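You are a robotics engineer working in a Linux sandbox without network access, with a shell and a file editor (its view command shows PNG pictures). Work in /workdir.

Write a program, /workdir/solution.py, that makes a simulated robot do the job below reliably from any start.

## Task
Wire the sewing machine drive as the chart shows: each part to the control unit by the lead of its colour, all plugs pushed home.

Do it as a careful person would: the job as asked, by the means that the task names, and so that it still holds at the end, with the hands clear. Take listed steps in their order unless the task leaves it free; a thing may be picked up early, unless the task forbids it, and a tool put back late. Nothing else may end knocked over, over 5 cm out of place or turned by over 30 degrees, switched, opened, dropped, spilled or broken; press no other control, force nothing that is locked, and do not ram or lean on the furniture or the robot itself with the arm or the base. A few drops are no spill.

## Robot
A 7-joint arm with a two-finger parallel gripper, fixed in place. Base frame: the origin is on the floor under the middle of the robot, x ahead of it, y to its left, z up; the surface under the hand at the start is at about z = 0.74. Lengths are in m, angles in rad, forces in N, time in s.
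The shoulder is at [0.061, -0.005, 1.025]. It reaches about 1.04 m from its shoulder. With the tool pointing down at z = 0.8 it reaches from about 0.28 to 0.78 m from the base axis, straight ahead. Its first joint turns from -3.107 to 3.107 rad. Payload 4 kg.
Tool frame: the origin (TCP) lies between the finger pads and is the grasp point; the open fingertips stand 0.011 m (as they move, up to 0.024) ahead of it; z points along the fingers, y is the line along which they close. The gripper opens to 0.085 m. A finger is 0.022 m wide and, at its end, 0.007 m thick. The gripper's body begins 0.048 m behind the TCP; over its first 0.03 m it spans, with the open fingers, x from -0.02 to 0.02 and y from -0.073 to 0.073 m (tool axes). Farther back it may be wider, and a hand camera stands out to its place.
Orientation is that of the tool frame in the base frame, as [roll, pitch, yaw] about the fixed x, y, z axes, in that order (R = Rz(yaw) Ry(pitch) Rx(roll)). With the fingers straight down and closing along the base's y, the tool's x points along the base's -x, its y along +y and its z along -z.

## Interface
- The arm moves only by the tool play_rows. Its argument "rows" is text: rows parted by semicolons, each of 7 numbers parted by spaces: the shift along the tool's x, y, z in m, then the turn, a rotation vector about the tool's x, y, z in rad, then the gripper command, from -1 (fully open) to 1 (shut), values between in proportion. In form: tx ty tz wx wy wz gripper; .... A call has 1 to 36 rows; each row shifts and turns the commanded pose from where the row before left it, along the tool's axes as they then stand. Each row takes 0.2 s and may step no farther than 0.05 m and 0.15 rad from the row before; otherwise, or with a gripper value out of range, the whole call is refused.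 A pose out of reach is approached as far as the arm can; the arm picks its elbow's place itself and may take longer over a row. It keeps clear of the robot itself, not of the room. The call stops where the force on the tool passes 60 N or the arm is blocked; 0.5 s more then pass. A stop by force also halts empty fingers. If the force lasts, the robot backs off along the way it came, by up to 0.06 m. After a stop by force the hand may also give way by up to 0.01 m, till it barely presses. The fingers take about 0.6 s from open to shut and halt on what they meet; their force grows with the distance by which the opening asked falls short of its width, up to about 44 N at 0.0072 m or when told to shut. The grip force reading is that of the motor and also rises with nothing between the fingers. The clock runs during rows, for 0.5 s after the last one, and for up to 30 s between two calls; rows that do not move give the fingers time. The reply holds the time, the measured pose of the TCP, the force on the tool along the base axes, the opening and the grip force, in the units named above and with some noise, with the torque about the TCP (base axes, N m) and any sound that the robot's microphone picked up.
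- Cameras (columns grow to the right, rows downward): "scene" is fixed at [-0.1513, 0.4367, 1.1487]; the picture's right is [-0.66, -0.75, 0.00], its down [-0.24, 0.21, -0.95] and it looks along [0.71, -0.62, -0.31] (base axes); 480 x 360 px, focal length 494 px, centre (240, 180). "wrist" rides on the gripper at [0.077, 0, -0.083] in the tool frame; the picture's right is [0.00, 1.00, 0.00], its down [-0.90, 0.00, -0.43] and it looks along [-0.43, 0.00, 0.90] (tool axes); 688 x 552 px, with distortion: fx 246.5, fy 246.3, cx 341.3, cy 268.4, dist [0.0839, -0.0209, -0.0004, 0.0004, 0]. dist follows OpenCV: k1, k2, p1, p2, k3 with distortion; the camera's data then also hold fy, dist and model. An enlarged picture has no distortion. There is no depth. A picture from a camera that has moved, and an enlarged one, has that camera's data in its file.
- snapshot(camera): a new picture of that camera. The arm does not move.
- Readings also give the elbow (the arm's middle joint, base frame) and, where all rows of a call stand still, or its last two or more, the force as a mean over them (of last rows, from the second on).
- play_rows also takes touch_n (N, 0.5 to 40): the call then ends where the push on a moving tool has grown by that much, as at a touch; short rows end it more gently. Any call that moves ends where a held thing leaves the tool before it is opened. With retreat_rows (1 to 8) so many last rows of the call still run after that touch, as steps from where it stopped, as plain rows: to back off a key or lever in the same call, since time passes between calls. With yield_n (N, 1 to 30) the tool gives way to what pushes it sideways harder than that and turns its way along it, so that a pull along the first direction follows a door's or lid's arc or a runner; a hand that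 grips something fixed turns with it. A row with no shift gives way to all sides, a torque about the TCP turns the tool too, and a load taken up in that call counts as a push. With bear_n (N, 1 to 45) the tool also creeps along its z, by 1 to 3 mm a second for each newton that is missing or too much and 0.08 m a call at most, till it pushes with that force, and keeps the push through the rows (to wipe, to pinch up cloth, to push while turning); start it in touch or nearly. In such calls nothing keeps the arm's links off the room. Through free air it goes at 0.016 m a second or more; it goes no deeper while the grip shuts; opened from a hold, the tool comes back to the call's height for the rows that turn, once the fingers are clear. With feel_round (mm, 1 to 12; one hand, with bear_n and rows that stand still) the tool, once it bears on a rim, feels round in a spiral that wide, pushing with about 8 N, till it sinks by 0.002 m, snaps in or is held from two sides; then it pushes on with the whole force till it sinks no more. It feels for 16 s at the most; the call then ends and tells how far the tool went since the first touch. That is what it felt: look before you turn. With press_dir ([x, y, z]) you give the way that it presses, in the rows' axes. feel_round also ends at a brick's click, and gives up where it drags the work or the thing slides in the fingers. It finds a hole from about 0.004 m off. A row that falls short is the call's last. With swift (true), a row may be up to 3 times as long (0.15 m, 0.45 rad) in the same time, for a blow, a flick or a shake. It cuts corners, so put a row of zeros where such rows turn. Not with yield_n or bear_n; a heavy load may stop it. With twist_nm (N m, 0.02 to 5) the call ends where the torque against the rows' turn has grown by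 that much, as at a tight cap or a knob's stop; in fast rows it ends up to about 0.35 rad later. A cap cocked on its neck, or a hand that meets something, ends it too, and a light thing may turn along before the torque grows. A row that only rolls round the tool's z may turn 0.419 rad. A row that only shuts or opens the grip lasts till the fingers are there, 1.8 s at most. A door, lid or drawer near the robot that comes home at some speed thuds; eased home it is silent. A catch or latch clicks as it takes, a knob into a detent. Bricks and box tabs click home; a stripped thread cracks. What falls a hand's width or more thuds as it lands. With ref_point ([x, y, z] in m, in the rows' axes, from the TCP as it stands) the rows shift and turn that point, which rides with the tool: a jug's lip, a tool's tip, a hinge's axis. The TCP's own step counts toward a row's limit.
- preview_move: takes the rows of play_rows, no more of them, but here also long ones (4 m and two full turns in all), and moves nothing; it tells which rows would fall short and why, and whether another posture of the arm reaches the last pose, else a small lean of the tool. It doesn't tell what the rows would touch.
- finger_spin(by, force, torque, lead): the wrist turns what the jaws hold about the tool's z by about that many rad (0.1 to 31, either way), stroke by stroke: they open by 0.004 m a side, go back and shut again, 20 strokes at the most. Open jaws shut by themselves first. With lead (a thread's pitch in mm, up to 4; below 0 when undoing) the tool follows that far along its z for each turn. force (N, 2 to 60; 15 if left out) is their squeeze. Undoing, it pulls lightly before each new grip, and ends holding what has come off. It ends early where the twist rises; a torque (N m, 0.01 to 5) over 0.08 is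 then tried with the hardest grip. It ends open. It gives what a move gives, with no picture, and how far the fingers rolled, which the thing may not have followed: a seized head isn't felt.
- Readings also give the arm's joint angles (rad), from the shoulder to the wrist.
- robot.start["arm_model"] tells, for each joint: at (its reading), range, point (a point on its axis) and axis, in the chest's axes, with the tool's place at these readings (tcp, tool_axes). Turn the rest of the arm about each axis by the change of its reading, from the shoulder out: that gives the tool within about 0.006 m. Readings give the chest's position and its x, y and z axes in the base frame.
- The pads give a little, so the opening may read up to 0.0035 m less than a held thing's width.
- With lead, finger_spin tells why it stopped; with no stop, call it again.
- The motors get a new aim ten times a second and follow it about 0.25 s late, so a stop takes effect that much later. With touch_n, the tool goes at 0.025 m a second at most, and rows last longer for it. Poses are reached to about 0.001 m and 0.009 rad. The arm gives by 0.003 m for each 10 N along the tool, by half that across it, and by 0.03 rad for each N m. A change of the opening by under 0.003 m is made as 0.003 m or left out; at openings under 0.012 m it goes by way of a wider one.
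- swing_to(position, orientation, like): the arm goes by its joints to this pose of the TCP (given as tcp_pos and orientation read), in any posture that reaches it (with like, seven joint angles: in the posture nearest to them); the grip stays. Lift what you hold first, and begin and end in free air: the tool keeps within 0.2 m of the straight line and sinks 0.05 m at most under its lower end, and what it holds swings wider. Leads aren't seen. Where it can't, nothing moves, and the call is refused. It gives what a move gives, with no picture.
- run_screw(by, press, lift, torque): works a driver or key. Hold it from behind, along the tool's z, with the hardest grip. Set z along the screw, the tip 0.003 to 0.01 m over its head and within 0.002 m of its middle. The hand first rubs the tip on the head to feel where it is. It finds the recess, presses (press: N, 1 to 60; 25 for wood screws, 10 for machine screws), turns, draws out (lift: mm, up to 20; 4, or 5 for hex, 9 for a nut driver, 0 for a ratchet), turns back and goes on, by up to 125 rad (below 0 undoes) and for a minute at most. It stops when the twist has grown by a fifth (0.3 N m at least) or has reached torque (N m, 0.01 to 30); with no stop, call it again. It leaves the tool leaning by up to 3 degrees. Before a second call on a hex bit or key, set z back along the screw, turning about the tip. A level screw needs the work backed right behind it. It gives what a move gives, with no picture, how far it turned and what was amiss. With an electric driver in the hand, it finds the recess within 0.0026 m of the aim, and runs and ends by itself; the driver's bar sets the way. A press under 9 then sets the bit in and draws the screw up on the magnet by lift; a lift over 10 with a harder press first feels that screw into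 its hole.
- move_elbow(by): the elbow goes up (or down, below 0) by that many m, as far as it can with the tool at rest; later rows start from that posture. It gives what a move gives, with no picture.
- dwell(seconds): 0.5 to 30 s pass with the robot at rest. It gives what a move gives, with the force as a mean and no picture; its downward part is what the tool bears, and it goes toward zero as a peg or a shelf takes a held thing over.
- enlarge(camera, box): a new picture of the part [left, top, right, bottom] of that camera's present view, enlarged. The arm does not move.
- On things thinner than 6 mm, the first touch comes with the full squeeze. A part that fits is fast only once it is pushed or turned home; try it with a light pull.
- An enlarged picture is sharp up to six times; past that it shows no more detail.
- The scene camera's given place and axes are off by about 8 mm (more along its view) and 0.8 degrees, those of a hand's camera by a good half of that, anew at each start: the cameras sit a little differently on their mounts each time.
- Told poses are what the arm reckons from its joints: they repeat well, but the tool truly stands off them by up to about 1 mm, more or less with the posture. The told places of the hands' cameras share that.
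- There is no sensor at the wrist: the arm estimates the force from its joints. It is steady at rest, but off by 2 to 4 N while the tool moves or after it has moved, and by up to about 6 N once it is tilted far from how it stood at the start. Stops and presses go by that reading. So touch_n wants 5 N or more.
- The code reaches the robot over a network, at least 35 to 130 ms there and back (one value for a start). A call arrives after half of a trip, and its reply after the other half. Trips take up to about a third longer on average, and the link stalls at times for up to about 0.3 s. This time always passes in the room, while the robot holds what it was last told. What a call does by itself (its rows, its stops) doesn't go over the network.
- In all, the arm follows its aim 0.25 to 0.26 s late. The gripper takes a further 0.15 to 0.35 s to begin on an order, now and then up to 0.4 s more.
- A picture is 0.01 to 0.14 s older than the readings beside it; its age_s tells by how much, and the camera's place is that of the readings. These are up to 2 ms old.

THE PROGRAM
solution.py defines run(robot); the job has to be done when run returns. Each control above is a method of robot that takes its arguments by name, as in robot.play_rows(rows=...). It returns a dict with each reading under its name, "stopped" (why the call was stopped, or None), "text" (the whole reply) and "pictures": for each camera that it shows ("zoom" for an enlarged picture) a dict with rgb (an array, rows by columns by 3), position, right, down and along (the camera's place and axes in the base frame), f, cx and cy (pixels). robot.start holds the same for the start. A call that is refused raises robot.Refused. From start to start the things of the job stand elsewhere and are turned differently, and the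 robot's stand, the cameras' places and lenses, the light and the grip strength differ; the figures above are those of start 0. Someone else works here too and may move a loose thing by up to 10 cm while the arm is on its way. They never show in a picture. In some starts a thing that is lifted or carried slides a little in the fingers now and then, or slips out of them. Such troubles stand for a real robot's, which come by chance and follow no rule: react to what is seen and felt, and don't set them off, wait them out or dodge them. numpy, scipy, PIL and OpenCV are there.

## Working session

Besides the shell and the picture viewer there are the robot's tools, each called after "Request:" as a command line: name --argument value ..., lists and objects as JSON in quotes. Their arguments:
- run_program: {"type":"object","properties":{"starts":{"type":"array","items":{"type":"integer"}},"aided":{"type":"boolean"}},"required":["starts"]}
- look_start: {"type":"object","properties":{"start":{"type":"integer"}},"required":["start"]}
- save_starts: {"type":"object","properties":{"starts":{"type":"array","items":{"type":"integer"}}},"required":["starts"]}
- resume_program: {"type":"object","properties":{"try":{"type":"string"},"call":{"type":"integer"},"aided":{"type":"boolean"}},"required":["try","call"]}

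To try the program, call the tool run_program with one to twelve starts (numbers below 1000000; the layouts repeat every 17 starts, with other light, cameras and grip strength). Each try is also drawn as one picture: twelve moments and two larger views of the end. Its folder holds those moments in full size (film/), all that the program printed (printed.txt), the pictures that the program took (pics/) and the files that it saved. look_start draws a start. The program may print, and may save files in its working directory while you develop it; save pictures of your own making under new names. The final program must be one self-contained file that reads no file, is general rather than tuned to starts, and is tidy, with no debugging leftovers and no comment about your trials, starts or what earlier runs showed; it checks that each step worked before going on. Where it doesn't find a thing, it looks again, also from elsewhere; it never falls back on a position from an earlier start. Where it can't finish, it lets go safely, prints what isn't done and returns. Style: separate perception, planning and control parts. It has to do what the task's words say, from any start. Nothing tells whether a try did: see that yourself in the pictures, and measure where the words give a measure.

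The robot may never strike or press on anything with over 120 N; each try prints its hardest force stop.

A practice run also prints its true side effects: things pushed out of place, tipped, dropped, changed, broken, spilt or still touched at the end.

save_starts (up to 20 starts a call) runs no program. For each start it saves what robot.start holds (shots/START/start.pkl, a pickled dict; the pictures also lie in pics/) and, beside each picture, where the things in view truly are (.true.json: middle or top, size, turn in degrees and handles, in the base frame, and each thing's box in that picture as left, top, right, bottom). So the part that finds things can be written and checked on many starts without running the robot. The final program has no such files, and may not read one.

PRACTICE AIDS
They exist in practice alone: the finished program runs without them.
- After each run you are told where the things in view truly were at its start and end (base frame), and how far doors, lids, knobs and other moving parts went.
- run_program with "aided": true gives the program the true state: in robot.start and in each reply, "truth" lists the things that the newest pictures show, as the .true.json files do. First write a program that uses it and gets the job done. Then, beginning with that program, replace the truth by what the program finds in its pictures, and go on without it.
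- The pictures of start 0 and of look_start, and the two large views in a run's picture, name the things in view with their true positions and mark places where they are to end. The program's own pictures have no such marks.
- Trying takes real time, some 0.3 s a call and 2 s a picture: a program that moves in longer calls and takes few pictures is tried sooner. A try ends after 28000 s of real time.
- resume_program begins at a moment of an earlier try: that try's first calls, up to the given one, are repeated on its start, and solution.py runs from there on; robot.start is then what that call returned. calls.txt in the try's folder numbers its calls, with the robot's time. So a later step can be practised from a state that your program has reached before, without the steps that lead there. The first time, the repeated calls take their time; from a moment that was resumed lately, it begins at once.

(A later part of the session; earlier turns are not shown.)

```bash
cd /workdir; cat src/a_base.py src/c_plan.py
```

```text
"""Wires the sewing machine drive: each part to the control unit by the lead of its colour.

The hand camera does all the seeing. It is first calibrated on the socket labels. Then, lead by
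lead, a plug is found, gripped, measured in the fingers, pushed home and checked.
"""
from contextlib import suppress
from dataclasses import dataclass
from functools import cache, cached_property
from itertools import combinations, permutations, product

import cv2
import numpy as np
from scipy.ndimage import gaussian_filter, gaussian_filter1d, label
from scipy.optimize import least_squares
from scipy.spatial.transform import Rotation

# --------------------------------------------------------------------------------------------
# The robot and the things of the job (m, rad, N)
# --------------------------------------------------------------------------------------------

UP = np.array([0.0, 0.0, 1.0])
TABLE_Z = 0.74
FULL_OPENING, IDLE_OPENING = 0.085, 0.03
SHOULDER, SHOULDER_Z = np.array([0.06, 0.0]), 1.025
HAND_LENGTH, WRIST_REACH = 0.31, (0.245, 0.725)
CAMERA_PLACE = np.array([0.077, 0.0, -0.083])
CAMERA_AXES = np.array([[0.0, 1.0, 0.0], [-0.9031, 0.0, -0.4295], [-0.4295, 0.0, 0.9031]]).T

COLOURS = ("green", "blue", "yellow", "white", "red")
ENDS = ("unit", "part")
SOCKET_HEIGHT = 0.042
LABEL_SIZE = np.array([0.0322, 0.0262])
BODY_LENGTH, BODY_HEIGHT, CORNER_RADIUS = 0.028, 0.013, 0.002
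BODY_WIDTH = {"green": 0.016, "blue": 0.013, "yellow": 0.016, "white": 0.013, "red": 0.013}
FLAT_TIPPED = ("green", "yellow")
TIP_LENGTH = {"green": 0.013, "blue": 0.014, "yellow": 0.013, "white": 0.010, "red": 0.010}
CONE_LENGTH, CONE_RADII = 0.010, (0.0045, 0.003)
HOME_GAP = 0.0007
CABLE_WIDTH, CABLE_LENGTH = 0.0045, 0.47
PLUG_TAIL, CABLE_SPAN = 0.045, 0.38  # the points so far behind the two plugs' middles are kept within this span


class Setback(Exception):
    """A step didn't work out. The hand lets go and the table is looked at anew."""


OUT_OF_REACH = "out of reach"
TROUBLES = (Setback, ValueError, IndexError, cv2.error)  # the last three come from pictures that can't be fitted


# --------------------------------------------------------------------------------------------
# Geometry
# --------------------------------------------------------------------------------------------

def direction(heading):
    return np.array([np.cos(heading), np.sin(heading), 0.0])


def wrap(angle, period=2 * np.pi):
    return (angle + period / 2) % period - period / 2


def turn(rotation_vector):
    return Rotation.from_rotvec(rotation_vector).as_matrix()


def turn_between(a, b):
    """The rotation vector, in the axes of a, that takes the orientation a to b."""
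    return Rotation.from_matrix(a.T @ b).as_rotvec()


def azimuth(point):
    return np.arctan2(point[1] - SHOULDER[1], point[0] - SHOULDER[0])


@dataclass
class Pose:
    """A frame: its origin and its axes (as columns) in a parent frame."""
    p: np.ndarray
    R: np.ndarray

    def __matmul__(self, other):
        return Pose(self.p + self.R @ other.p, self.R @ other.R)

    def inverse(self):
        return Pose(-self.R.T @ self.p, self.R.T)

    def to_parent(self, points):
        return self.p + np.asarray(points) @ self.R.T

    def to_local(self, points):
        return (np.asarray(points) - self.p) @ self.R

    def shifted(self, shift):
        return Pose(self.p + shift, self.R)

    def nudged(self, change):
        """Shifted and turned along its own axes by a vector of six."""
        return self @ Pose(change[:3], turn(change[3:6]))

    @property
    def heading(self):
        return np.arctan2(self.R[1, 0], self.R[0, 0])

    @property
    def roll(self):
        return np.arctan2(self.R[2, 1], self.R[2, 2])

    def reversed(self):
        return Pose(self.p, self.R @ turn(UP * np.pi))

    def rolled(self, angle):
        return Pose(self.p, self.R @ turn([angle, 0, 0]))


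def level_pose(point, heading):
    return Pose(np.array(point, float), turn(UP * heading))


def tool_axes(heading, lean=0.0, roll=0.0):
    """Fingers down and leaning towards the heading, with the camera behind them."""
    return turn(UP * heading) @ turn([roll, 0, 0]) @ turn([0, np.pi - lean, 0])


def ramp(values, low, high):
    return np.clip((values - low) / (high - low), 0, 1)


def winding(heading, point):
    """How far the wrist is from the middle of its range when the tool has this heading at this point."""
    return wrap(heading - azimuth(point) - np.radians(25))


def heading_and_tilt(pose):
    """Splits a tool pose into the heading that the wrist has wound to and the tilt after it."""
    upright = pose.R @ tool_axes(0).T
    _, _, z, w = Rotation.from_matrix(upright).as_quat()
    heading = azimuth(pose.p) + np.radians(25) + winding(2 * np.arctan2(z, w), pose.p)
    return heading, turn_between(turn(UP * heading), upright)


def steps_between(start, end, stride):
    """Poses on the straight way to the end; the wrist takes the way round that it is able to."""
    (h0, t0), (h1, t1) = heading_and_tilt(start), heading_and_tilt(end)
    angle = np.hypot(h1 - h0, np.linalg.norm(t1 - t0))
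    count = max(1, int(np.ceil(max(np.linalg.norm(end.p - start.p) / stride, angle / 0.13))))
    return [Pose(start.p + s * (end.p - start.p),
                 turn(UP * (h0 + s * (h1 - h0))) @ turn(t0 + s * (t1 - t0)) @ tool_axes(0))
            for s in np.arange(1, count + 1) / count]


# --------------------------------------------------------------------------------------------
# Planning: where the hand may be and where it looks from
#
# The row's frame lies on the table under the middle of the control unit's face.
# --------------------------------------------------------------------------------------------

LEAN, MOST_WINDING = np.radians([15, 165])
IN_HAND = Pose(np.array([-0.002, 0.0, 0.021]), tool_axes(0, LEAN).T)
PUSHING_TILTS = np.radians([(50, 0), (38, 0), (30, -14), (30, 14), (20, 0)])
CALIBRATION_VIEWS = [(0, 20, 0, 0.27), (-35, 20, 0, 0.25), (-20, 30, 15, 0.21), (0, 5, 25, 0.24),
                     (0, 33, 0, 0.22), (0, 5, -25, 0.24), (20, 30, -15, 0.21), (35, 20, 0, 0.25)]


def hand_points(opening):
    """Corners of the fingers, the gripper's body and the camera, in the tool's frame."""
    half = opening / 2
    boxes = [(-0.011, 0.011, half + 0.007, 0.024), (-0.011, 0.011, half + 0.013, 0.008),
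             (-0.012, 0.012, half + 0.027, -0.02), (-0.02, 0.02, half + 0.045, -0.048),
             (-0.02, 0.02, 0.073, -0.07), (-0.055, -0.033, 0.015, -0.085), (0.069, 0.097, 0.016, -0.085),
             (-0.038, 0.038, 0.038, -0.10), (-0.04, 0.08, 0.048, -0.14), (-0.045, 0.045, 0.045, -0.22)]
    return np.array([[x, side * y, z] for back, front, y, z in boxes for x in (back, front) for side in (-1, 1)])


def room_to_devices(tool, opening, row):
    """How far the hand stays in front of the devices, whose upper parts stand back."""
    depth, _, height = row.to_local(tool.to_parent(hand_points(opening))).T
    return np.min(np.interp(height, [0.095, 0.1, 0.15, 0.16, 0.28, 0.29], [0, 0.012, 0.012, 0.022, 0.022, 1]) - depth)


def meets_plugs(tool, opening, seated):
    """Whether the fingers or their knuckles would touch one of the plugs in the sockets."""
    spine = np.arange(-0.035, 0.02, 0.006)[:, None] * [1, 0, 0]
    x, y, z = tool.to_local(np.reshape([plug.to_parent(spine) for plug in seated], (-1, 3))).T
    reach = opening / 2 + np.interp(-z, [-0.024, -0.008, 0.02, 0.048], [0.007, 0.013, 0.027, 0.045])
    return np.any((np.abs(x) < 0.021) & (np.abs(y) < reach + 0.009) & (z < 0.033))


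def viewpoint(target, axes, distance, above_fingers=0.0):
    """The tool pose that puts the target at this distance, so many rad above the picture's middle."""
    sight = CAMERA_AXES @ [0, -np.sin(above_fingers), np.cos(above_fingers)]
    return Pose(target - axes @ (CAMERA_PLACE + distance * sight), axes)


def seated_pose(socket):
    return Pose(socket.to_parent([-BODY_LENGTH / 2, 0, 0]), socket.R)


def socket_viewpoint(socket):
    """Close to the pose in which the hand will hold the plug there, so that both share their errors."""
    return (seated_pose(socket) @ IN_HAND.inverse()).shifted(socket.R @ [-0.02, 0, 0.02])


def inserting_pose(colour, socket, held):
    """The tool pose that has the held plug home. A round tip lets the hand roll to reach a far socket."""
    rolls = [0] if colour in FLAT_TIPPED else np.radians([0, 6, -6, 12, -12, 18, -18])
    tools = [seated_pose(socket).rolled(roll) @ held.inverse() for roll in rolls]
    return min(tools, key=lambda tool: np.linalg.norm(out_of_reach(tool, 0.03)))


def pushing_pose(socket, gap, lean, roll):
    """The pose with the front corners of the fingers just behind a plug that stands out by the gap."""
    axes = tool_axes(socket.heading, lean, roll)
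    return Pose(socket.to_parent([-gap - BODY_LENGTH - 0.003, 0, 0]) - axes @ [-0.011, 0, 0.021], axes)


def at_height(tool, height):
    """The pose, raised so that the tool stands at least this high above the table."""
    return tool.shifted(UP * max(0, TABLE_Z + height - tool.p[2]))


def off_table(tool, opening):
    """The pose, drawn back along the fingers until they clear the table."""
    lacking = max(0, TABLE_Z + 0.001 - tool.to_parent(hand_points(opening))[:, 2].min())
    return tool.shifted(tool.R[:, 2] * lacking / tool.R[2, 2])


def survey_viewpoint(row, side):
    tool = viewpoint(row.to_parent([-0.17, side, 0]), tool_axes(row.heading), 0.34, 0.3)
    return kept_clear(tool, IDLE_OPENING, row, 0.02)


def out_of_reach(tool, margin=0.0):
    """The level shift that would bring the wrist within the arm's reach."""
    wrist = tool.to_parent([0, 0, -HAND_LENGTH])
    outward = wrist[:2] - SHOULDER
    limits = np.add(WRIST_REACH, [margin, -margin])
    nearest, farthest = np.sqrt(np.maximum(limits ** 2 - (wrist[2] - SHOULDER_Z) ** 2, 0))
    radius = np.linalg.norm(outward)
    return np.append(outward * (np.clip(radius, nearest, farthest) / radius - 1), 0)


def overwound(tool):
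    """Whether the wrist is so near the end of its range that the next move might have to turn it right round."""
    return abs(winding(heading_and_tilt(tool)[0], tool.p)) > MOST_WINDING


def kept_clear(tool, opening, row, margin):
    """The pose, drawn within the arm's reach and back from the devices."""
    tool = tool.shifted(out_of_reach(tool, margin))
    return tool.shifted(row.R[:, 0] * min(0, room_to_devices(tool, opening, row) - margin))


def clear_route(start, waypoints, opening, row):
    """The way through the waypoints, with a margin to all limits that narrows only at its ends."""
    poses = [start]
    for waypoint in waypoints:
        poses += steps_between(poses[-1], waypoint, 0.03)
    margins = [min(0.02, *(0.3 * np.linalg.norm(pose.p - end.p) for end in (start, poses[-1]))) for pose in poses]
    return [kept_clear(pose, opening, row, margin) for pose, margin in zip(poses[1:-1], margins[1:])] + poses[-1:]


def close_viewpoints(thing, lean, above_fingers, opening, row):
    """Poses to look at a thing on the table from, best first: those with the hand headed like it."""
    across = np.copysign(np.pi / 2, wrap(thing.heading - row.heading))
    choices = []
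    for rank, heading in enumerate((thing.heading, row.heading + across, row.heading - across, row.heading)):
        wanted = viewpoint(thing.p, tool_axes(heading, lean), 0.195, above_fingers)
        tool = kept_clear(wanted, opening, row, 0.008)
        choices.append((np.linalg.norm(tool.p - wanted.p) + 0.025 * rank + overwound(tool), tool))
    return [tool for _, tool in sorted(choices, key=lambda choice: choice[0])]


@dataclass
class Leash:
    """A cable that is fast at the anchor and spans no more than this to its tail, a point in the tool's frame."""
    anchor: np.ndarray
    tail: np.ndarray
    span: float

    def limit(self, route):
        """The route, lowered or drawn in wherever the cable wouldn't reach."""
        span = max(self.span, np.linalg.norm((route[-1].to_parent(self.tail) - self.anchor)[:2]) + 0.004)
        leashed = []
        for tool in route:
            reach = tool.to_parent(self.tail) - self.anchor
            flat = min(np.linalg.norm(reach[:2]), span - 0.004)
            rise = min(reach[2], np.sqrt(span ** 2 - flat ** 2))
            leashed.append(tool.shifted(np.append(reach[:2] * flat / np.linalg.norm(reach[:2]), rise) - reach))
        return leashed


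# --------------------------------------------------------------------------------------------
# Planning: grips, and what to do next
# --------------------------------------------------------------------------------------------

@dataclass
class Grasp:
    thing: Pose
    tool: Pose
    opening: float
    cost: float
    fit_to_insert: bool
    askew: float


def obstruction(view, colour, plug=None):
    """How much each pixel is in the fingers' way: plugs more than cables, and most what lies on this plug."""
    layer = np.max(list(view.leads.values()), 0)
    size = int(0.009 * view.focal / (view.camera.p[2] - TABLE_Z))
    own = np.zeros(layer.shape, np.uint8)
    if plug is not None:
        tip = CORNERS * [TIP_LENGTH[colour] / 2, 0.006, 0.005] + [(BODY_LENGTH + TIP_LENGTH[colour]) / 2, 0, 0]
        for part in (*plug_surface(colour), tip):
            pixels = view.project(plug.to_parent(part * [1, 1.15, 1]))
            cv2.fillConvexPoly(own, cv2.convexHull(pixels.astype(np.int32)), 1)
    layer = layer * (1 - own)
    thick = cv2.morphologyEx(layer, cv2.MORPH_OPEN, disc(size))
    thick = cv2.dilate(thick, np.ones((size // 3, size // 3), np.uint8)) * layer
    foreign = np.max([view.leads[other] for other in HUES if other != colour], 0)
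    return layer + 4 * thick, 4 * foreign * own


def grasps_at(thing, width, axes, cost, view, obstacles, row, seated, fit_to_insert=False, askew=0.0, most_rise=0.0048):
    """The grips with these axes that are deep enough and free of the devices, priced by what lies under them."""
    deepest = Pose(thing.p - axes @ IN_HAND.p, axes)
    foot = level_pose(thing.p, thing.heading)
    beside, on_top = obstacles
    for gap, surcharge in ((0.005, 0), (0.0028, 10)):
        opening = width + 2 * gap
        tool = off_table(deepest, opening)
        if (tool.p[2] - deepest.p[2] < most_rise and room_to_devices(tool, opening, row) > 0.002
                and not meets_plugs(tool, opening, seated) and not out_of_reach(tool).any() and not overwound(tool)):
            strips = [(beside, sorted((side * (width / 2 + 0.001), side * (opening / 2 + 0.008)))) for side in (-1, 1)]
            clutter = sum(view.sample(level_grid(foot, (-0.013, 0.0135), sides, thing.p[2] - TABLE_Z), layer).sum()
                          for layer, sides in strips + [(on_top, (-width / 2, width / 2))])
            yield Grasp(thing, tool, opening, cost + surcharge + clutter, fit_to_insert, askew)


def own_roll(colour, plug):
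    """How far the plug is rolled from the nearest attitude in which its socket takes it upright."""
    return wrap(plug.roll, np.pi if colour in FLAT_TIPPED else np.pi / 2)


def width_across(colour, roll):
    return BODY_WIDTH[colour] * abs(np.cos(roll)) + BODY_HEIGHT * abs(np.sin(roll))


def plug_grasps(view, colour, plug, row, seated):
    """Ways to grip the plug. Only some of them let the hand put it into a socket."""
    pitch = np.clip(-np.arcsin(plug.R[2, 0]), -0.25, 0.25)
    obstacles = obstruction(view, colour, plug)
    grasps = []
    for about, lean, roll in product((0, np.pi), (LEAN, 0), np.radians([0, -11, 11, -22, 22])):
        axes = tool_axes(plug.heading + about, lean - pitch * np.cos(about), roll * np.cos(about))
        askew = own_roll(colour, plug.rolled(-roll))
        twisted = abs(askew) * (colour in FLAT_TIPPED)
        for shift in np.array([0, -3, -6, -9, -13, -17, 5, 10, 15]) / 1000:
            direct = about == 0 and lean == LEAN and -0.01 < shift <= 0 and twisted < 0.8
            cost = 1500 * abs(shift) + 100 * abs(roll) + (60 * ramp(twisted, 0.2, 0.6) if direct else 110 + 5 * about)
            spot = level_pose(plug.p + shift * plug.R[:, 0], plug.heading).rolled(roll)
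            width = width_across(colour, askew)
            grasps += grasps_at(spot, width, axes, cost, view, obstacles, row, seated, direct, askew,
                                0.002 if abs(shift) > 0.014 else 0.0048)
    return grasps


def roll_in_fingers(colour, askew, width):
    """The plug's roll against the pads, which may or may not have squared it. None if the width fits neither."""
    rolls = (0, askew) if abs(askew) > 0.3 else (0,)
    return next((roll for roll in rolls if -0.002 < width - width_across(colour, roll) < 0.0012), None)


def squared(held):
    """A plug's pose in the tool's frame once the pads have centred it and lined it up, without its roll."""
    x, _, z = IN_HAND.R.T @ held.R[:, 0]
    return Pose(held.p * [1, 0, 1], IN_HAND.R @ turn([0, -np.arctan2(z, x), 0]))


def ranked(grasps, failed):
    """Cost and grip, cheapest first. A grip costs more for each like it that has failed."""
    def cost(grasp):
        return grasp.cost + 100 * sum(np.linalg.norm(grasp.tool.p - tool.p) < 0.005
                                      and np.linalg.norm(turn_between(grasp.tool.R, tool.R)) < 0.15 for tool in failed)

    return sorted(((cost(grasp), grasp) for grasp in grasps), key=lambda item: item[0])


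def stands_on_edge(colour, plug):
    return colour in FLAT_TIPPED and abs(own_roll(colour, plug)) > 0.5


def way_out(view, plug):
    """How far to slide the plug along itself before lifting it, so that no cable rides up on it."""
    layer = np.max(list(view.leads.values()), 0)

    def crossed(along):
        return all(view.sample(level_grid(level_pose(plug.p, plug.heading), along, sides, 0.01), layer).sum() > 8
                   for sides in ((-0.015, -0.011), (0.011, 0.015)))

    return -0.03 if crossed((0.01, 0.03)) else 0.04 if crossed((-0.045, -0.012)) else 0.0


def cable_tilts(spot):
    """The ways to hold the fingers astride a cable, and what each costs."""
    return [(tool_axes(spot.heading + about, lean), 5 * about + 100 * lean)
            for about in (0, np.pi) for lean in (0, LEAN, 2 * LEAN)]


def cable_hold(survey, course, along, failed):
    """A place to grip the cable, about so far along its course and headed back, and how far along it is."""
    def cost(item):
        spot, length = item
        return abs(length - along) + 0.1 * sum(np.linalg.norm((spot.p - pose.p)[:2]) < 0.03 for pose in failed)

    spots = [(spot.reversed(), index * survey.STRIDE) for index, spot in enumerate(course)
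             if survey.row.to_local(spot.p)[0] > survey.edge + 0.03 and index * survey.STRIDE < CABLE_LENGTH - 0.15]
    for spot, length in sorted(spots, key=cost):
        tools = [Pose(spot.p + 0.023 * UP, axes) for axes, _ in cable_tilts(spot)]
        if any(room_to_devices(tool, 0.018, survey.row) > 0.006 for tool in tools):
            return spot, length
    raise Setback("no free stretch of the lead is in sight")


def second_viewpoint(tool, spot, opening, row):
    """A pose beside the first, across the cable, from which its height shows."""
    sides = [kept_clear(tool.shifted(side * spot.R[:, 1]), opening, row, 0.008) for side in (0.05, -0.05)]
    return max(sides, key=lambda side: abs((side.p - tool.p) @ spot.R[:, 1]))


def cable_grasps(views, colour, around, row, seated):
    """Ways to grip the cable near a place, and in line with it. A raised cable is taken deeper in the fingers."""
    obstacles = obstruction(views[0], colour)
    grasps = []
    for spot in filter(None, (at_cable_height(views, colour, spot) for spot in cable_spots(views[0], colour, around))):
        along, across, _ = np.abs(around.to_local(spot.p))
        astray = 1000 * along + 3000 * across + 40 * abs(wrap(spot.heading - around.heading))
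        spot = spot.shifted(-UP * min(0.007, spot.p[2] - TABLE_Z - CABLE_WIDTH / 2))
        for axes, cost in cable_tilts(spot):
            grasps += grasps_at(spot, CABLE_WIDTH + 0.003, axes, cost + astray, views[0], obstacles, row, seated,
                                most_rise=0.01)
    return grasps


def free_place(survey, start, leash, trail=0.0, least_move=0.04, least_span=0.0):
    """Where to take a plug from the start, or its cable so far ahead of it, for the plug to lie with room around it.

    A long trail comes to lie in a bow, and the rest of its lead needs room to the table's edge.
    """
    away = survey.grid - np.append(start[:2], survey.grid[0, 0, 2])
    distance = np.linalg.norm(away, axis=2) + 1e-6
    move = distance - np.interp(trail, [0, 0.1, 0.3], [0, 0.1, 0.18])
    lying = survey.grid - away * (1 - np.maximum(move, 0) / distance)[..., None]
    depth = survey.row.to_local(lying)[..., 0]
    hand_depth, hand_side, _ = np.moveaxis(survey.row.to_local(survey.grid), -1, 0)
    excesses = [(6, 0.035 - survey.room(lying)), (3, least_move - move),
                (3, depth + 0.1), (3, survey.edge + 0.1 - depth), (3, np.abs(hand_side) - 0.36),
                (10, hand_depth + 0.09), (10, survey.edge + 0.04 + min(0.1, trail / 2) - hand_depth)]
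    if leash is not None:
        span = np.linalg.norm(survey.grid - leash.anchor, axis=2)
        excesses += [(20, span - leash.span + (0.01 if trail else 0.05)), (5, least_span - span)]
    cost = move + sum(weight * np.maximum(excess, 0) for weight, excess in excesses)
    return np.append(survey.grid.reshape(-1, 3)[cost.argmin(), :2], TABLE_Z + BODY_HEIGHT / 2)


def cable_swing(hold, place, end, trail, leash, row):
    """How far to turn a cable that is put down: a short trail points back, a long one along the row."""
    way, along_row = end - place, row.R[:, 1]
    if trail > 0.14:
        way = along_row * ((way if leash is None else place - leash.anchor) @ along_row)
    return np.clip(wrap(np.arctan2(way[1], way[0]) - hold.heading), -1.2, 1.2)


def plug_swing(plug, row):
    """How far to turn a plug that is put down, so that it doesn't point away from the row."""
    off = wrap(plug.heading - row.heading)
    return np.clip(np.clip(off, -1.5, 1.5) - off, -1.2, 1.2)


def righting_swing(place, leash, row, earlier):
    """How far to turn a plug that its cable holds on edge. A level bend in the cable rolls it flat.

    It is turned towards its anchor first, and after some tries the other way.
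    """
    beside = (place - (leash.anchor if leash else row.p)) @ row.R[:, 1]
    return -np.copysign(1.8, beside) * (-1) ** ((earlier + 2) // 4)


def laid_at(place, thing, tool, swing):
    """The held thing's pose at the place, turned by the swing as far as the wrist allows."""
    wound = winding(heading_and_tilt(tool)[0], place)
    return level_pose(place, thing.heading + np.clip(wound + swing, -MOST_WINDING, MOST_WINDING) - wound)


def covering(sockets, colour, plugs):
    """How badly this lead, once it is wired, will lie on or between these plugs."""
    first, second = (socket for key, socket in sockets.items() if key[0] == colour)
    ends = np.array([first.to_parent([-0.038, 0, 0]), second.to_parent([-0.038, 0, 0])])
    depth = np.sqrt(CABLE_LENGTH ** 2 - np.sum((ends[1] - ends[0]) ** 2)) / 2.1
    share = np.linspace(0, 1, 60)[:, None]
    loop = (ends[0] + share * (ends[1] - ends[0]) - 4 * depth * share * (1 - share) * first.R[:, 0])[:, :2]
    loop = np.vstack([first.p[:2], loop, second.p[:2]]).astype(np.float32)
    inside = np.array([cv2.pointPolygonTest(loop, plug.p[:2].tolist(), True) for plug in plugs])
    to_sockets = np.array([np.linalg.norm((ends - plug.p)[:, :2], axis=1).min() for plug in plugs])
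    return (np.sum(1 - ramp(np.abs(inside), 0.02, 0.06)) + np.sum(1 - ramp(to_sockets, 0.05, 0.09))
            + (len(set(inside > 0)) == 2) + 0.1 * np.sum(inside > 0))


def next_lead(survey, sockets, filled, tries):
    """The lead to work on: one that is half done, else the first in the order with the least tangling."""
    empty = {colour: sum(key[0] == colour and key not in filled for key in sockets) for colour in COLOURS}
    waiting = [colour for colour in COLOURS if empty[colour]]
    harm = {(early, late): covering(sockets, early, survey.plugs[late]) + 1.5 * (late in survey.over[early])
            + 6 * (empty[late] < empty[early]) + 1.5 * max(0, tries[early] - tries[late] - 3)
            for early, late in permutations(waiting, 2)}
    order = min(permutations(waiting), key=lambda order: sum(harm[pair] for pair in combinations(order, 2)))
    log("   order", *order, {c: o for c, o in survey.over.items() if o})
    return order[0]


def next_plug(survey, sockets, empty, tries):
    """Which of a lead's empty sockets to fill next, and the plug to take for it if one is in sight.

    The inner plug goes first, unless the outer one could then be pushed off the table. The plugs
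    keep their left and right, and so the cable keeps its own bend.
    """
    row = survey.row
    plugs = sorted(survey.plugs[empty[0][0]], key=lambda plug: -row.to_local(plug.p)[0])
    if not plugs:
        return empty[0], None
    if len(plugs) == 1:
        return min(empty, key=lambda key: np.linalg.norm(sockets[key].p - plugs[0].p)), plugs[0]
    plug = plugs.pop((int(row.to_local(plugs[1].p)[0] < survey.edge + 0.105) + tries // 2) % 2)
    leftward = -plug.to_local(plugs[0].p)[1]
    return max(empty, key=lambda key: leftward * row.to_local(sockets[key].p)[1]), plug
```

```bash
cd /workdir; cat dev/x6.py; cat dev/hook.py; cat dev/b.sh; cat dev/mkx.py; cat dev/ed.py; ls runs | tail -20
```

```text
def run(robot):
    arm, eye, w = setup(robot)
    def look(name):
        eye.enlarge([170, 200, 510, 472])
        log(name, arm.pose.p, round(np.degrees(heading_and_tilt(arm.pose)[0])), arm.force, arm.reading["wrist_torque"], arm.width)
    look("start")
    for swing in SWINGS:
        pull = arm.force / np.linalg.norm(arm.force)
        tool = Pose(arm.pose.p + 0.03 * pull, tool_axes(heading_and_tilt(arm.pose)[0] + swing))
        log(arm.move(kept_clear(at_height(tool, 0.06), OPEN, w.row, 0.005), rest=2, touch_n=10))
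        look("slack")
        arm.set_opening(OPEN)
        look("open")
        r = arm.move(at_height(arm.pose, 0.22), rest=2, touch_n=10)
        look("lift %s" % r)
        if not r: break


import builtins, pickle, time, traceback
_log = open("log.txt", "w", buffering=1)
def log(*a):
    np.set_printoptions(suppress=True, linewidth=220, precision=4)
    builtins.print(*a, file=_log)
_n = [0, 0]
def keep(s):
    im = np.where(s.bare[..., None], np.uint8([60, 80, 100]), np.uint8([0, 0, 0]))
    for c, k in dict(white=(255, 255, 255), green=(0, 200, 0), blue=(255, 120, 40), yellow=(0, 230, 230), red=(40, 40, 255)).items():
        im[s.leads[c]] = k
    for ps in s.plugs.values():
        for p in ps:
            q = [((s.row.to_local(p.to_parent([x, 0, 0]))[:2] - [s.DEPTHS[0], s.SIDES[0]]) * 1000)[::-1].astype(int).tolist() for x in (-0.01, 0.035)]
            cv2.arrowedLine(im, q[0], q[1], (255, 0, 255), 2)
    cv2.imwrite("map%02d.png" % _n[0], im[::-1, ::-1]); log("   map", _n[0]); _n[0] += 1
_enlarge = Eye.enlarge
_joints = open("joints.txt", "w", buffering=1)
def _enl(self, box):
    builtins.print(_n[1], *self.arm.reading["joint angles"], file=_joints)
    log("      [pic %d]" % _n[1]); _n[1] += 1
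    return _enlarge(self, box)
Eye.enlarge = _enl
#!/bin/bash
# compact briefs
for r in "$@"; do python /workdir/dev/brief.py $r | sed -E 's/STOP\(changed[^)]*\)/S/g; s/STOP\(it sank[^)]*\)[^)]*\)/sank/g; s/slide \S+/sl/; s/(green|blue|yellow|white|red)-/\U&/; s/GREEN-/g/;s/BLUE-/b/;s/YELLOW-/y/;s/WHITE-/w/;s/RED-/r/; s/cable trail (\S+) beyond (\S+) height (\S+)/C(\1,\2,h\3)/; s/^(m[0-9]+) p([0-9]+)/\1p\2/' | cut -c1-230 | tr '\n' ';'; echo; done
# mkx.py RUN FILE : builds solution.py = sources + hook + saved sockets of RUN + FILE
import sys,pickle,subprocess,numpy as np
run,f=sys.argv[1:3]
m,r,ex=pickle.load(open(f'/workdir/runs/{run}/row.pkl','rb'))
L=lambda a:'np.array(%r)'%(np.asarray(a).tolist(),)
lens=pickle.load(open('/workdir/shots/%s/start.pkl'%(int(run.split('start')[1]) if int(run.split('start')[1])<37 else 0),'rb'))['pictures']['wrist']
s='\nMOUNT=%s\nROW=Pose(%s,%s)\nSOCKETS={%s}\n'%(L(m),L(r[0]),L(r[1]),','.join('%r:Pose(%s,%s)'%(k,L(v[0]),L(v[1])) for k,v in ex.items()))
s+='''
def setup(robot):
    arm=Arm(robot); eye=Eye(arm); eye.mount=MOUNT
    if "wrist" not in robot.start.get("pictures",{}):
        robot.start.setdefault("pictures",{})["wrist"]=dict(f=%r,cx=%r,cy=%r,rgb=np.zeros((552,688,3)))
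    arm.opening = 0.0 if arm.reading["grip_force"]>15 else arm.width
    return arm,eye,Wiring(arm,eye,ROW,SOCKETS)
'''%(float(lens['f']),float(lens['cx']),float(lens['cy']))
open('/tmp/_x.py','w').write(s+' '.join('%s;'%a for a in sys.argv[3:])+'\n')
subprocess.run(['/workdir/build.sh','dev/hook.py','/tmp/_x.py',f])
def sub(p,a,b,new):
    s=open(p).read(); i=s.index(a); j=s.index(b,i) if b else len(s)
    open(p,'w').write(s[:i]+new+s[j:])
def rep(p,a,b):
    s=open(p).read(); assert a in s,(p,a); open(p,'w').write(s.replace(a,b))
027_start52
027_start53
027_start56
027_start57
027_start58
028_start51
029_start51
030_start51
031_start51
032_start51
033_start51
034_start58
035_start56
035_start59
035_start60
035_start61
035_start64
035_start65
036_start60
037_start60
```

```bash
cd /workdir; grep -n "stop:\|SETBACK\|STEP\|RESULT\|low carry\|put down" runs/035_start60/log.txt | cut -c1-330 | sed -n 1,90p
```

```text
30:STEP ('blue', 'unit')
39:     stop: stopped in row 8: the force on the tool changed by as much as was aske ; 
45:   RESULT ('blue', 'unit') 0.2
52:STEP ('blue', 'part')
61:     stop: stopped in row 8: the force on the tool changed by as much as was aske ; 
67:   RESULT ('blue', 'part') 0.3
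74:STEP ('red', 'part')
83:   put down at [-163.  121.    6.] -23 roll 0
84:     stop: stopped in row 5: the force on the tool changed by as much as was aske ; 
91:STEP ('white', 'unit')
100:   put down at [-153. -159.    6.] -4 roll 0
107:STEP ('white', 'part')
116:     stop: stopped in row 7: the force on the tool changed by as much as was aske ; 
122:   RESULT ('white', 'part') -0.0
129:STEP ('white', 'unit')
138:   put down at [ -92. -160.    6.] 113 roll 0
145:STEP ('white', 'unit')
154:     stop: stopped in row 7: the force on the tool changed by as much as was aske ; 
160:   RESULT ('white', 'unit') 0.4
167:STEP ('green', 'unit')
173:   low carry
177:     stop: stopped in row 9: the force on the tool changed by as much as was aske ; 
183:   RESULT ('green', 'unit') 0.1
190:STEP ('green', 'part')
196:   low carry
200:     stop: stopped in row 5: the force on the tool changed by as much as was aske ; 
207:   RESULT ('green', 'part') 0.1
214:STEP ('red', 'unit')
221:     stop: stopped in row 15: the force on the tool passed its limit at 66 N (the ; ([0.169, 0.613, -0.663, 1.726, -2.513, -0.742, -0.749], [0.4994, 0.2936, 0.8934], [3.108, 0.253, -2.768], [9.4, 8.5, -14.1], 0.0129)
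222:   low carry
223:     stop: stopped in row 5: the force on the tool changed by as much as was aske ; ([0.077, 0.674, -0.719, 1.82, -2.412, -0.613, -0.562], [0.4933, 0.2834, 0.8573], [3.114, 0.272, -2.517], [3.5, 5.6, -2.7], 0.0129)
224:   SETBACK stopped in row 5: the force on the tool changed by as much as was asked; the commanded pose now lies on the row's line, as far along as the tool got 
225:   put down at [-131.  -82.    6.] -9 roll 0
226:     stop: stopped in row 6: the force on the tool changed by as much as was aske ; 
227:     stop: stopped in row 4: the force on the tool passed its limit at 75 N (the  ; ([0.059, 0.606, -0.735, 1.855, -2.4, -0.599, -0.62], [0.4934, 0.2787, 0.8816], [3.129, 0.319, -2.55], [10.6, 10.6, -13.9], 0.0296)
228:   SETBACK stopped in row 4: the force on the tool passed its limit at 75 N (the readings are from after the stop); the commanded pose is now the measured one 
229:     stop: stopped in row 3: the force on the tool passed its limit at 78 N (the  ; ([0.073, 0.585, -0.731, 1.845, -2.409, -0.616, -0.661], [0.4945, 0.2821, 0.8919], [3.128, 0.328, -2.592], [16.2, 11.9, -22.7], 0.0289)
230:     stop: stopped in row 3: the force on the tool passed its limit at 75 N (the  ; ([0.073, 0.59, -0.744, 1.81, -2.428, -0.654, -0.665], [0.4983, 0.2855, 0.898], [3.122, 0.319, -2.616], [14.9, 11.7, -20.8], 0.0292)
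231:   SETBACK stopped in row 3: the force on the tool passed its limit at 75 N (the readings are from after the stop); the commanded pose is now the measured one 
232:     stop: stopped in row 3: the force on the tool passed its limit at 72 N (the  ; ([0.082, 0.579, -0.737, 1.813, -2.426, -0.649, -0.698], [0.4984, 0.2869, 0.9006], [3.119, 0.329, -2.644], [16.8, 11.1, -22.3], 0.0289)
233:     stop: stopped in row 3: the force on the tool passed its limit at 68 N (the  ; ([0.087, 0.59, -0.745, 1.78, -2.442, -0.688, -0.698], [0.5017, 0.2896, 0.9048], [3.115, 0.314, -2.663], [13.3, 10.5, -21.7], 0.0289)
234:   SETBACK stopped in row 3: the force on the tool passed its limit at 68 N (the readings are from after the stop); the commanded pose is now the measured one 
235:     stop: stopped in row 3: the force on the tool passed its limit at 68 N (the  ; ([0.093, 0.586, -0.738, 1.782, -2.443, -0.695, -0.723], [0.4995, 0.2879, 0.9042], [3.115, 0.309, -2.686], [12.2, 9.0, -20.7], 0.0289)
236:     stop: stopped in row 3: the force on the tool passed its limit at 65 N (the  ; ([0.096, 0.595, -0.745, 1.754, -2.457, -0.726, -0.721], [0.502, 0.29, 0.9066], [3.112, 0.295, -2.7], [11.6, 7.8, -20.9], 0.0292)
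237:   SETBACK stopped in row 3: the force on the tool passed its limit at 65 N (the readings are from after the stop); the commanded pose is now the measured one 
238:     stop: stopped in row 3: the force on the tool passed its limit at 65 N (the  ; ([0.099, 0.593, -0.744, 1.756, -2.463, -0.735, -0.74], [0.4998, 0.2886, 0.9068], [3.112, 0.288, -2.721], [11.2, 9.9, -19.2], 0.0292)
245:STEP ('red', 'part')
254:   put down at [ -90. -253.    6.] 26 roll 0
255:     stop: stopped in row 7: the force on the tool changed by as much as was aske ; ([0.314, 0.6, -0.78, 1.705, -2.677, -1.018, -1.042], [0.3613, 0.3334, 0.9079], [3.117, -0.002, -2.932], [1.6, 7.1, -2.5], 0.0037)
256:   low carry
257:     stop: stopped in row 4: the force on the tool changed by as much as was aske ; ([0.225, 0.756, -0.768, 1.724, -2.539, -0.892, -0.826], [0.4099, 0.313, 0.8394], [3.096, 0.004, -2.735], [-1.3, 7.2, -0.5], 0.0037)
258:     stop: stopped in row 14: the force on the tool changed by as much as was ask ; 
265:STEP ('red', 'unit')
274:   put down at [-221. -120.    6.] 48 roll 0
281:STEP ('red', 'part')
287:   low carry
296:   RESULT ('red', 'part') -0.1
303:STEP ('red', 'unit')
310:   low carry
314:   SETBACK the plug isn't in the fingers as it should be 
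315:   put down at [ -90. -117.    6.] 0 roll 0
322:STEP ('red', 'unit')
328:   low carry
332:     stop: stopped in row 7: the force on the tool changed by as much as was aske ; 
338:   RESULT ('red', 'unit') 0.2
345:STEP ('yellow', 'unit')
351:   low carry
355:     stop: stopped in row 7: the force on the tool changed by as much as was aske ; 
361:   RESULT ('yellow', 'unit') 0.5
368:STEP ('yellow', 'part')
383:   RESULT ('yellow', 'part') 0.4
394:   RESULT ('white', 'part') 0.9
397:   RESULT ('red', 'part') 0.1
400:   RESULT ('yellow', 'part') 0.4
403:   RESULT ('red', 'unit') 0.2
406:   RESULT ('white', 'unit') None
407:   SETBACK the plug isn't in its socket 
414:STEP ('white', 'unit')
420:   put down at [-108. -141.    6.] 85 roll 0
427:STEP ('white', 'unit')
436:     stop: stopped in row 8: the force on the tool changed by as much as was aske ; 
442:   RESULT ('white', 'unit') 0.3
445:   RESULT ('white', 'part') 0.8
448:   RESULT ('red', 'part') 0.1
451:   RESULT ('yellow', 'part') 0.2
454:   RESULT ('red', 'unit') 0.4
457:   RESULT ('white', 'unit') 0.3
460:   RESULT ('yellow', 'unit') 0.4
463:   RESULT ('blue', 'unit') 0.2
473:   RESULT ('green', 'unit') 0.2
```

```bash
cd /workdir; sed -n 385,415p runs/035_start60/calls.txt | cut -c1-260; cat runs/037_start60/log.txt | cut -c1-250
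```

```text
385 700.2 s play_rows
386 700.3 s enlarge
387 703.5 s play_rows
388 703.5 s enlarge
389 704.7 s preview_move
390 708.3 s play_rows
391 708.3 s enlarge
392 708.5 s preview_move
393 710.6 s play_rows
394 710.7 s enlarge
395 711.1 s preview_move
396 712.9 s play_rows
397 713.9 s play_rows
398 715.6 s play_rows
399 716.8 s play_rows
400 719.1 s play_rows
401 723.7 s play_rows
402 724.8 s play_rows
403 727.4 s play_rows
404 731.1 s play_rows
405 733.0 s play_rows
406 735.0 s play_rows
407 735.9 s play_rows
408 737.3 s play_rows
409 739.6 s play_rows
410 740.3 s play_rows
411 741.3 s play_rows
412 742.4 s play_rows
413 743.5 s play_rows
414 744.3 s play_rows
415 745.2 s play_rows
      [pic 0]
start [0.4807 0.2646 0.8426] 36 [10.3 14.5 -5.1] [0.19, 0.43, -0.69] 0.0309
None
      [pic 1]
slack [0.4934 0.2811 0.8341] 37 [1.82 0.69 0.87] [-0.2, 0.21, -0.15] 0.0299
      [pic 2]
open [0.4949 0.2798 0.8341] 36 [3.38 0.68 0.82] [0.02, 0.46, -0.35] 0.05
     stop: stopped in row 2: the force on the tool changed by as much as was aske ; ([0.157, 0.81, -0.757, 1.48, -2.532, -1.096, -0.422], [0.5001, 0.2807, 0.8669], [-3.128, 0.0, -2.52], [5.9, 3.7, -3.8], 0.0493)
      [pic 3]
lift stopped in row 2: the force on the tool changed by as much as was asked; the commanded pose now lies on the row's line, as far along as the tool got [0.5001 0.2807 0.8669] 36 [ 5.9  3.7 -3.8] [-0.21, 0.12, -0.24] 0.0493
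None
      [pic 4]
slack [0.519  0.2953 0.8534] 36 [-0.98  1.43  1.13] [-0.02, 0.09, -0.29] 0.05
      [pic 5]
open [0.519  0.2953 0.8536] 36 [-1.11  1.19  1.11] [-0.03, 0.05, -0.26] 0.05
      [pic 6]
lift None [0.5196 0.2946 0.9607] 36 [ 1.23  1.78 -0.46] [-0.17, 0.5, -0.23] 0.05
```

```bash
cd /workdir; tail -62 runs/035_start65/log.txt | cut -c1-280; tail -32 runs/035_start65/joints.txt
```

```text
   low carry
      [pic 146]
      [pic 147]
   held 0.55 slide 1.4 side -0.2 pitch 2 roll 0 | -0.00204 -0.0 0.02422 -0.0 -2.8814 -0.0
     stop: stopped in row 9: the force on the tool changed by as much as was aske ; 
     touch [-6.4 -0.  -0.1] [-1. -0.  1.] 
       push 0.4:10 1.8:14 6.1:12 6.1:18 6.3:26 6.4:30 / 0.4 [0.265, 0.805, -0.539, 1.7, -2.454, -0.531, -0.387]
     pushed [-0.5 -0.2 -0.2] [-2.  0.  3.] SNAP
      [pic 148]
   gap 0 0.71 [-0.7  0.   0.5] roll 0
   RESULT ('yellow', 'unit') 0.7
      [pic 149]
   gap 0 0.94 [-0.5  0.9  0.4] roll 3
   RESULT ('white', 'part') 0.5
      [pic 150]
   gap 0 0.61 [-0.3  0.7  0. ] roll 1
   RESULT ('red', 'part') 0.3
      [pic 151]
   gap 0 0.61 [-0.5  0.6  0.4] roll 0
   RESULT ('yellow', 'part') 0.5
      [pic 152]
   gap 0 0.62 [-0.8  1.1  0.1] roll 2
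     stop: stopped in row 3: the force on the tool passed its limit at 62 N (the  ; ([0.251, 0.853, -0.003, 2.222, -2.58, 0.801, -0.042], [0.5521, 0.2514, 0.786], [-3.138, 0.859, -2.351], [-6.8, -2.2, 5.3], 0.008)
     behind 0.008 [0.  1.2 0.2] [-47.   8.  19.] 
      [pic 153]
   gap 0 0.62 [-1.5  0.5 -0. ] roll -1
       push 0.1:8 0.1:15 0.2:19 0.3:24 0.4:30 0.4:34 0.6:33 1.3:33 / -1.5 [0.297, 0.747, -0.021, 2.08, -2.337, 0.386, -0.365]
     behind 0.008 [ 0.9  0.2 -1.9] [-3.  2. -1.] 
      [pic 154]
   gap 0 0.62 [-1.1  0.1  0. ] roll -2
   RESULT ('red', 'unit') 1.1
      [pic 155]
   gap 0 0.95 [-1.3  0.6  0.5] roll 3
     stop: stopped in row 2: the force on the tool passed its limit at 62 N (the  ; ([0.536, 0.864, 0.222, 2.295, -2.634, 0.944, -0.187], [0.5228, 0.281, 0.7856], [-3.138, 0.867, -2.356], [-3.9, -2.3, 3.7], 0.0085)
     behind 0.0085 [ 0.8  0.9 -0.5] [ 2. -2.  0.] 
      [pic 156]
   gap 0 0.95 [-1.5  0.1  0.5] roll -1
       push 0.1:8 0.4:12 0.4:18 0.5:23 0.6:29 1.2:31 1.4:32 1.6:33 / -1.4 [0.51, 0.731, 0.124, 2.145, -2.445, 0.459, -0.4]
     behind 0.0085 [ 1.7  0.2 -1.2] [-0.  1. -0.] 
      [pic 157]
   gap 0 0.95 [-1.   0.1  0.5] roll -2
   RESULT ('white', 'unit') 1.0
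      [pic 158]
   gap 0 0.61 [-0.6  0.3  0.3] roll -0
   RESULT ('yellow', 'unit') 0.6
      [pic 159]
   gap 0 0.72 [-0.3 -0.1  0.3] roll -0
   RESULT ('blue', 'unit') 0.3
      [pic 160]
   gap 0 0.72 [-0.7 -0.8  0.1] roll 0
   RESULT ('green', 'unit') 0.7
      [pic 161]
   gap 0 0.61 [-0.3 -0.1  0.2] roll -1
   RESULT ('blue', 'part') 0.3
      [pic 162]
   gap 0 0.61 [-0.1  0.1  0.3] roll -0
   RESULT ('green', 'part') 0.1
      [pic 163]
      [pic 164]
      [pic 165]
survey t=1400 [-0.271, 0.831, -0.833, 0.986, -2.562, -1.527, 0.394]
   map 17
134 0.003 0.927 -1.408 2.032 -2.117 -1.176 1.504
135 0.024 1.175 -1.346 1.518 -2.236 -1.478 1.948
136 0.784 0.581 -0.771 1.405 -2.737 -1.323 -0.791
137 0.063 0.496 -0.806 1.55 -2.772 -1.253 -0.14
138 -0.23 0.803 -0.707 0.981 -2.656 -1.503 0.443
139 0.361 0.778 -1.037 1.815 -2.36 -1.028 0.723
140 -0.086 0.935 -1.152 1.812 -2.431 -0.958 1.119
141 0.756 0.597 -0.827 1.408 -2.704 -1.325 -0.813
142 0.047 0.506 -0.843 1.543 -2.747 -1.271 -0.159
143 -0.25 0.819 -0.766 0.981 -2.616 -1.513 0.426
144 0.368 0.759 -0.948 1.775 -2.414 -1.002 0.244
145 -0.173 0.77 -1.098 2.079 -2.386 -0.658 0.51
146 0.164 0.593 -0.524 2.077 -2.433 -0.353 -0.433
147 0.206 0.689 -0.553 1.878 -2.454 -0.48 -0.407
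148 0.227 0.763 -0.672 1.513 -2.578 -0.904 -0.267
149 -0.115 1.154 -0.717 0.623 -2.567 -1.374 0.522
150 -0.108 0.993 -0.696 1.019 -2.594 -1.161 0.305
151 -0.04 0.881 -0.707 1.281 -2.587 -1.026 0.094
152 0.091 0.801 -0.674 1.426 -2.606 -0.948 -0.073
153 0.031 0.848 -0.808 1.431 -2.471 -0.986 -0.168
154 0.035 0.85 -0.808 1.424 -2.471 -0.995 -0.168
155 0.089 0.824 -0.808 1.477 -2.473 -0.965 -0.251
156 0.093 0.824 -0.812 1.475 -2.464 -0.97 -0.257
157 0.098 0.82 -0.796 1.477 -2.477 -0.962 -0.257
158 0.169 0.801 -0.791 1.511 -2.471 -0.944 -0.339
159 0.251 0.787 -0.78 1.527 -2.47 -0.944 -0.424
160 0.335 0.778 -0.771 1.541 -2.463 -0.93 -0.513
161 0.555 0.789 -0.745 1.499 -2.457 -0.967 -0.696
162 0.888 0.871 -0.707 1.306 -2.445 -1.073 -0.904
163 0.744 0.613 -0.862 1.401 -2.676 -1.339 -0.833
164 0.005 0.531 -0.92 1.543 -2.709 -1.286 -0.194
165 -0.271 0.831 -0.833 0.986 -2.562 -1.527 0.394
```

```bash
cd /workdir; cat src/e1_sockets.py; grep -n "def measure_gap" -A32 src/b3_plugs.py
```

```text
# --------------------------------------------------------------------------------------------
# The job
# --------------------------------------------------------------------------------------------

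def box_corners(pose, half):
    return pose.to_parent(CORNERS * half)


def find_row(arm, eye):
    """Calibrates the camera on the control unit. Returns the row's frame and the unit's sockets."""
    for bearing in (0.2, -0.4, 0.8, -1.0, 1.4, 0.0, 0.5):
        arm.move(Pose(np.append(arm.pose.p[:2], 1.06), arm.pose.R),
                 Pose(np.append(SHOULDER, 1.06) + 0.38 * direction(bearing), tool_axes(bearing, 0.42)), rest=1)
        face = find_control_unit([eye.enlarge([0, 40, 400, 360]), eye.enlarge([288, 40, 688, 360])])
        if face is None:
            continue
        views = []
        for heading, lean, roll, distance in CALIBRATION_VIEWS:
            axes = tool_axes(face.heading + np.radians(heading), np.radians(lean), np.radians(roll))
            tool = viewpoint(face.p, axes, distance, 0.05)
            if arm.reaches(tool) and not arm.move(tool, rest=2):
                views.append(eye.look_at(box_corners(face, [0, 0.125, 0.035])))
        result = calibrate(views, face)
        if result:
            eye.mount, sockets = result
            middle = np.mean([socket.p for socket in sockets.values()], 0)
            return level_pose([*middle[:2], TABLE_Z], sockets["red"].heading), sockets
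    raise Setback("the control unit wasn't found")


def find_parts(arm, eye, row):
    """The rough poses of the parts' sockets, left and right of the control unit."""
    parts = {}
    for distance, sides in ((0.3, (0.26, -0.27)), (0.24, (-0.4, -0.2, 0.2, 0.4, 0.55, -0.55))):
        for side in sides:
            face = Pose(row.to_parent([0, side, SOCKET_HEIGHT]), row.R)
            tool = viewpoint(face.p, tool_axes(row.heading, np.radians(20)), distance, 0.1)
            if len(parts) == len(COLOURS) or not arm.reaches(tool) or arm.move(tool, rest=1):
                continue
            for colour, label in scan_face(eye.look_at(box_corners(face, [0, 0.19, 0.03])), face, 0.17):
                if abs(row.to_local(label.p)[1]) > 0.12:
                    parts.setdefault(colour, label)
    return parts


def measure_sockets(arm, eye, row, rough):
    """Looks at each socket from close by, one after another along the row."""
    exact = {}
    for key, socket in sorted(rough.items(), key=lambda item: row.to_local(item[1].p)[1]):
        for shift in ([0, 0, 0], [-0.02, 0, 0.03], [-0.04, 0, 0.01]):
            arm.move(socket_viewpoint(socket).shifted(row.R @ shift), rest=3)
            found = measure_socket(eye.look_at(box_corners(socket, [0, 0.03, 0.028])), socket, key[0])
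            if found is not None:
                exact[key] = found
                break
    return exact


def find_sockets(arm, eye):
    """The row's frame and the sockets of all leads that have both, by colour and end."""
    row, unit = find_row(arm, eye)
    sockets = {}
    for _ in range(3):
        ends = {"unit": unit, "part": find_parts(arm, eye, row)}
        rough = {(colour, end): socket for end in ends for colour, socket in ends[end].items()}
        sockets |= measure_sockets(arm, eye, row, {key: rough[key] for key in rough if key not in sockets})
        if len(sockets) == 2 * len(COLOURS):
            break
    return row, {key: sockets[key] for key in sockets if all((key[0], end) in sockets for end in ends)}
238:def measure_gap(view, colour, socket):
239-    """How far the plug in this socket stands out from home, or None if there is none."""
240-    home = seated_pose(realigned(view, socket))
241-    rolls, play = ([0], 0.02) if colour in FLAT_TIPPED else (np.radians([0, -30, 30]), 0.15)
242-    slack = [0.01, 0.0004, 0.0002, play, 0.01, 0.03]
243-    fits = [fit_plug([view], colour, home.rolled(roll).shifted(-out * home.R[:, 0]), slack)
244-            for out in (0, 0.005, 0.01) for roll in rolls]
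245-    plug, support = max(fits, key=lambda fit: fit[1])
246-    log("   gap 0 %.2f" % support, (home.to_local(plug.p) * 1000).round(1), "roll %.0f" % np.degrees(plug.roll))
247-    return -home.to_local(plug.p)[0] if support > 0.3 else None
248-
249-
250-def cable_start(plug):
251-    """The pose, headed along the cable, where it leaves the plug."""
252-    return level_pose(plug.to_parent([-BODY_LENGTH / 2 - CONE_LENGTH, 0, 0]), plug.heading + np.pi)
253-
254-
255-def cable_spots(view, colour, around):
256-    """Poses on the table behind the straight stretches of this cable near a place, headed about like that place."""
257-    grid = level_grid(around, (-0.035, 0.035), (-0.035, 0.035), CABLE_WIDTH / 2)[::2, ::2].reshape(-1, 3)
258-    centres = grid[view.sample(grid, view.leads[colour]) * view.shows(grid) > 0.5]
259-    headings = around.heading + np.radians(np.arange(-90, 90, 7.5))
260-    axes = Rotation.from_rotvec(headings[:, None] * UP).as_matrix()
261-
262-    def along(side):
263-        offsets = np.einsum("hij,pj->hpi", axes, [[x, side, 0] for x in np.linspace(-0.009, 0.009, 7)])
264-        return view.sample(centres[:, None, None] + offsets, view.leads[colour]).mean(-1)
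265-
266-    spots = []
267-    if len(centres):
268-        likeness = (along(-0.001) + along(0.001) - along(-0.0045) - along(0.0045)) / 2
269-        while likeness.max() > 0.7:
270-            place, way = np.unravel_index(likeness.argmax(), likeness.shape)
```

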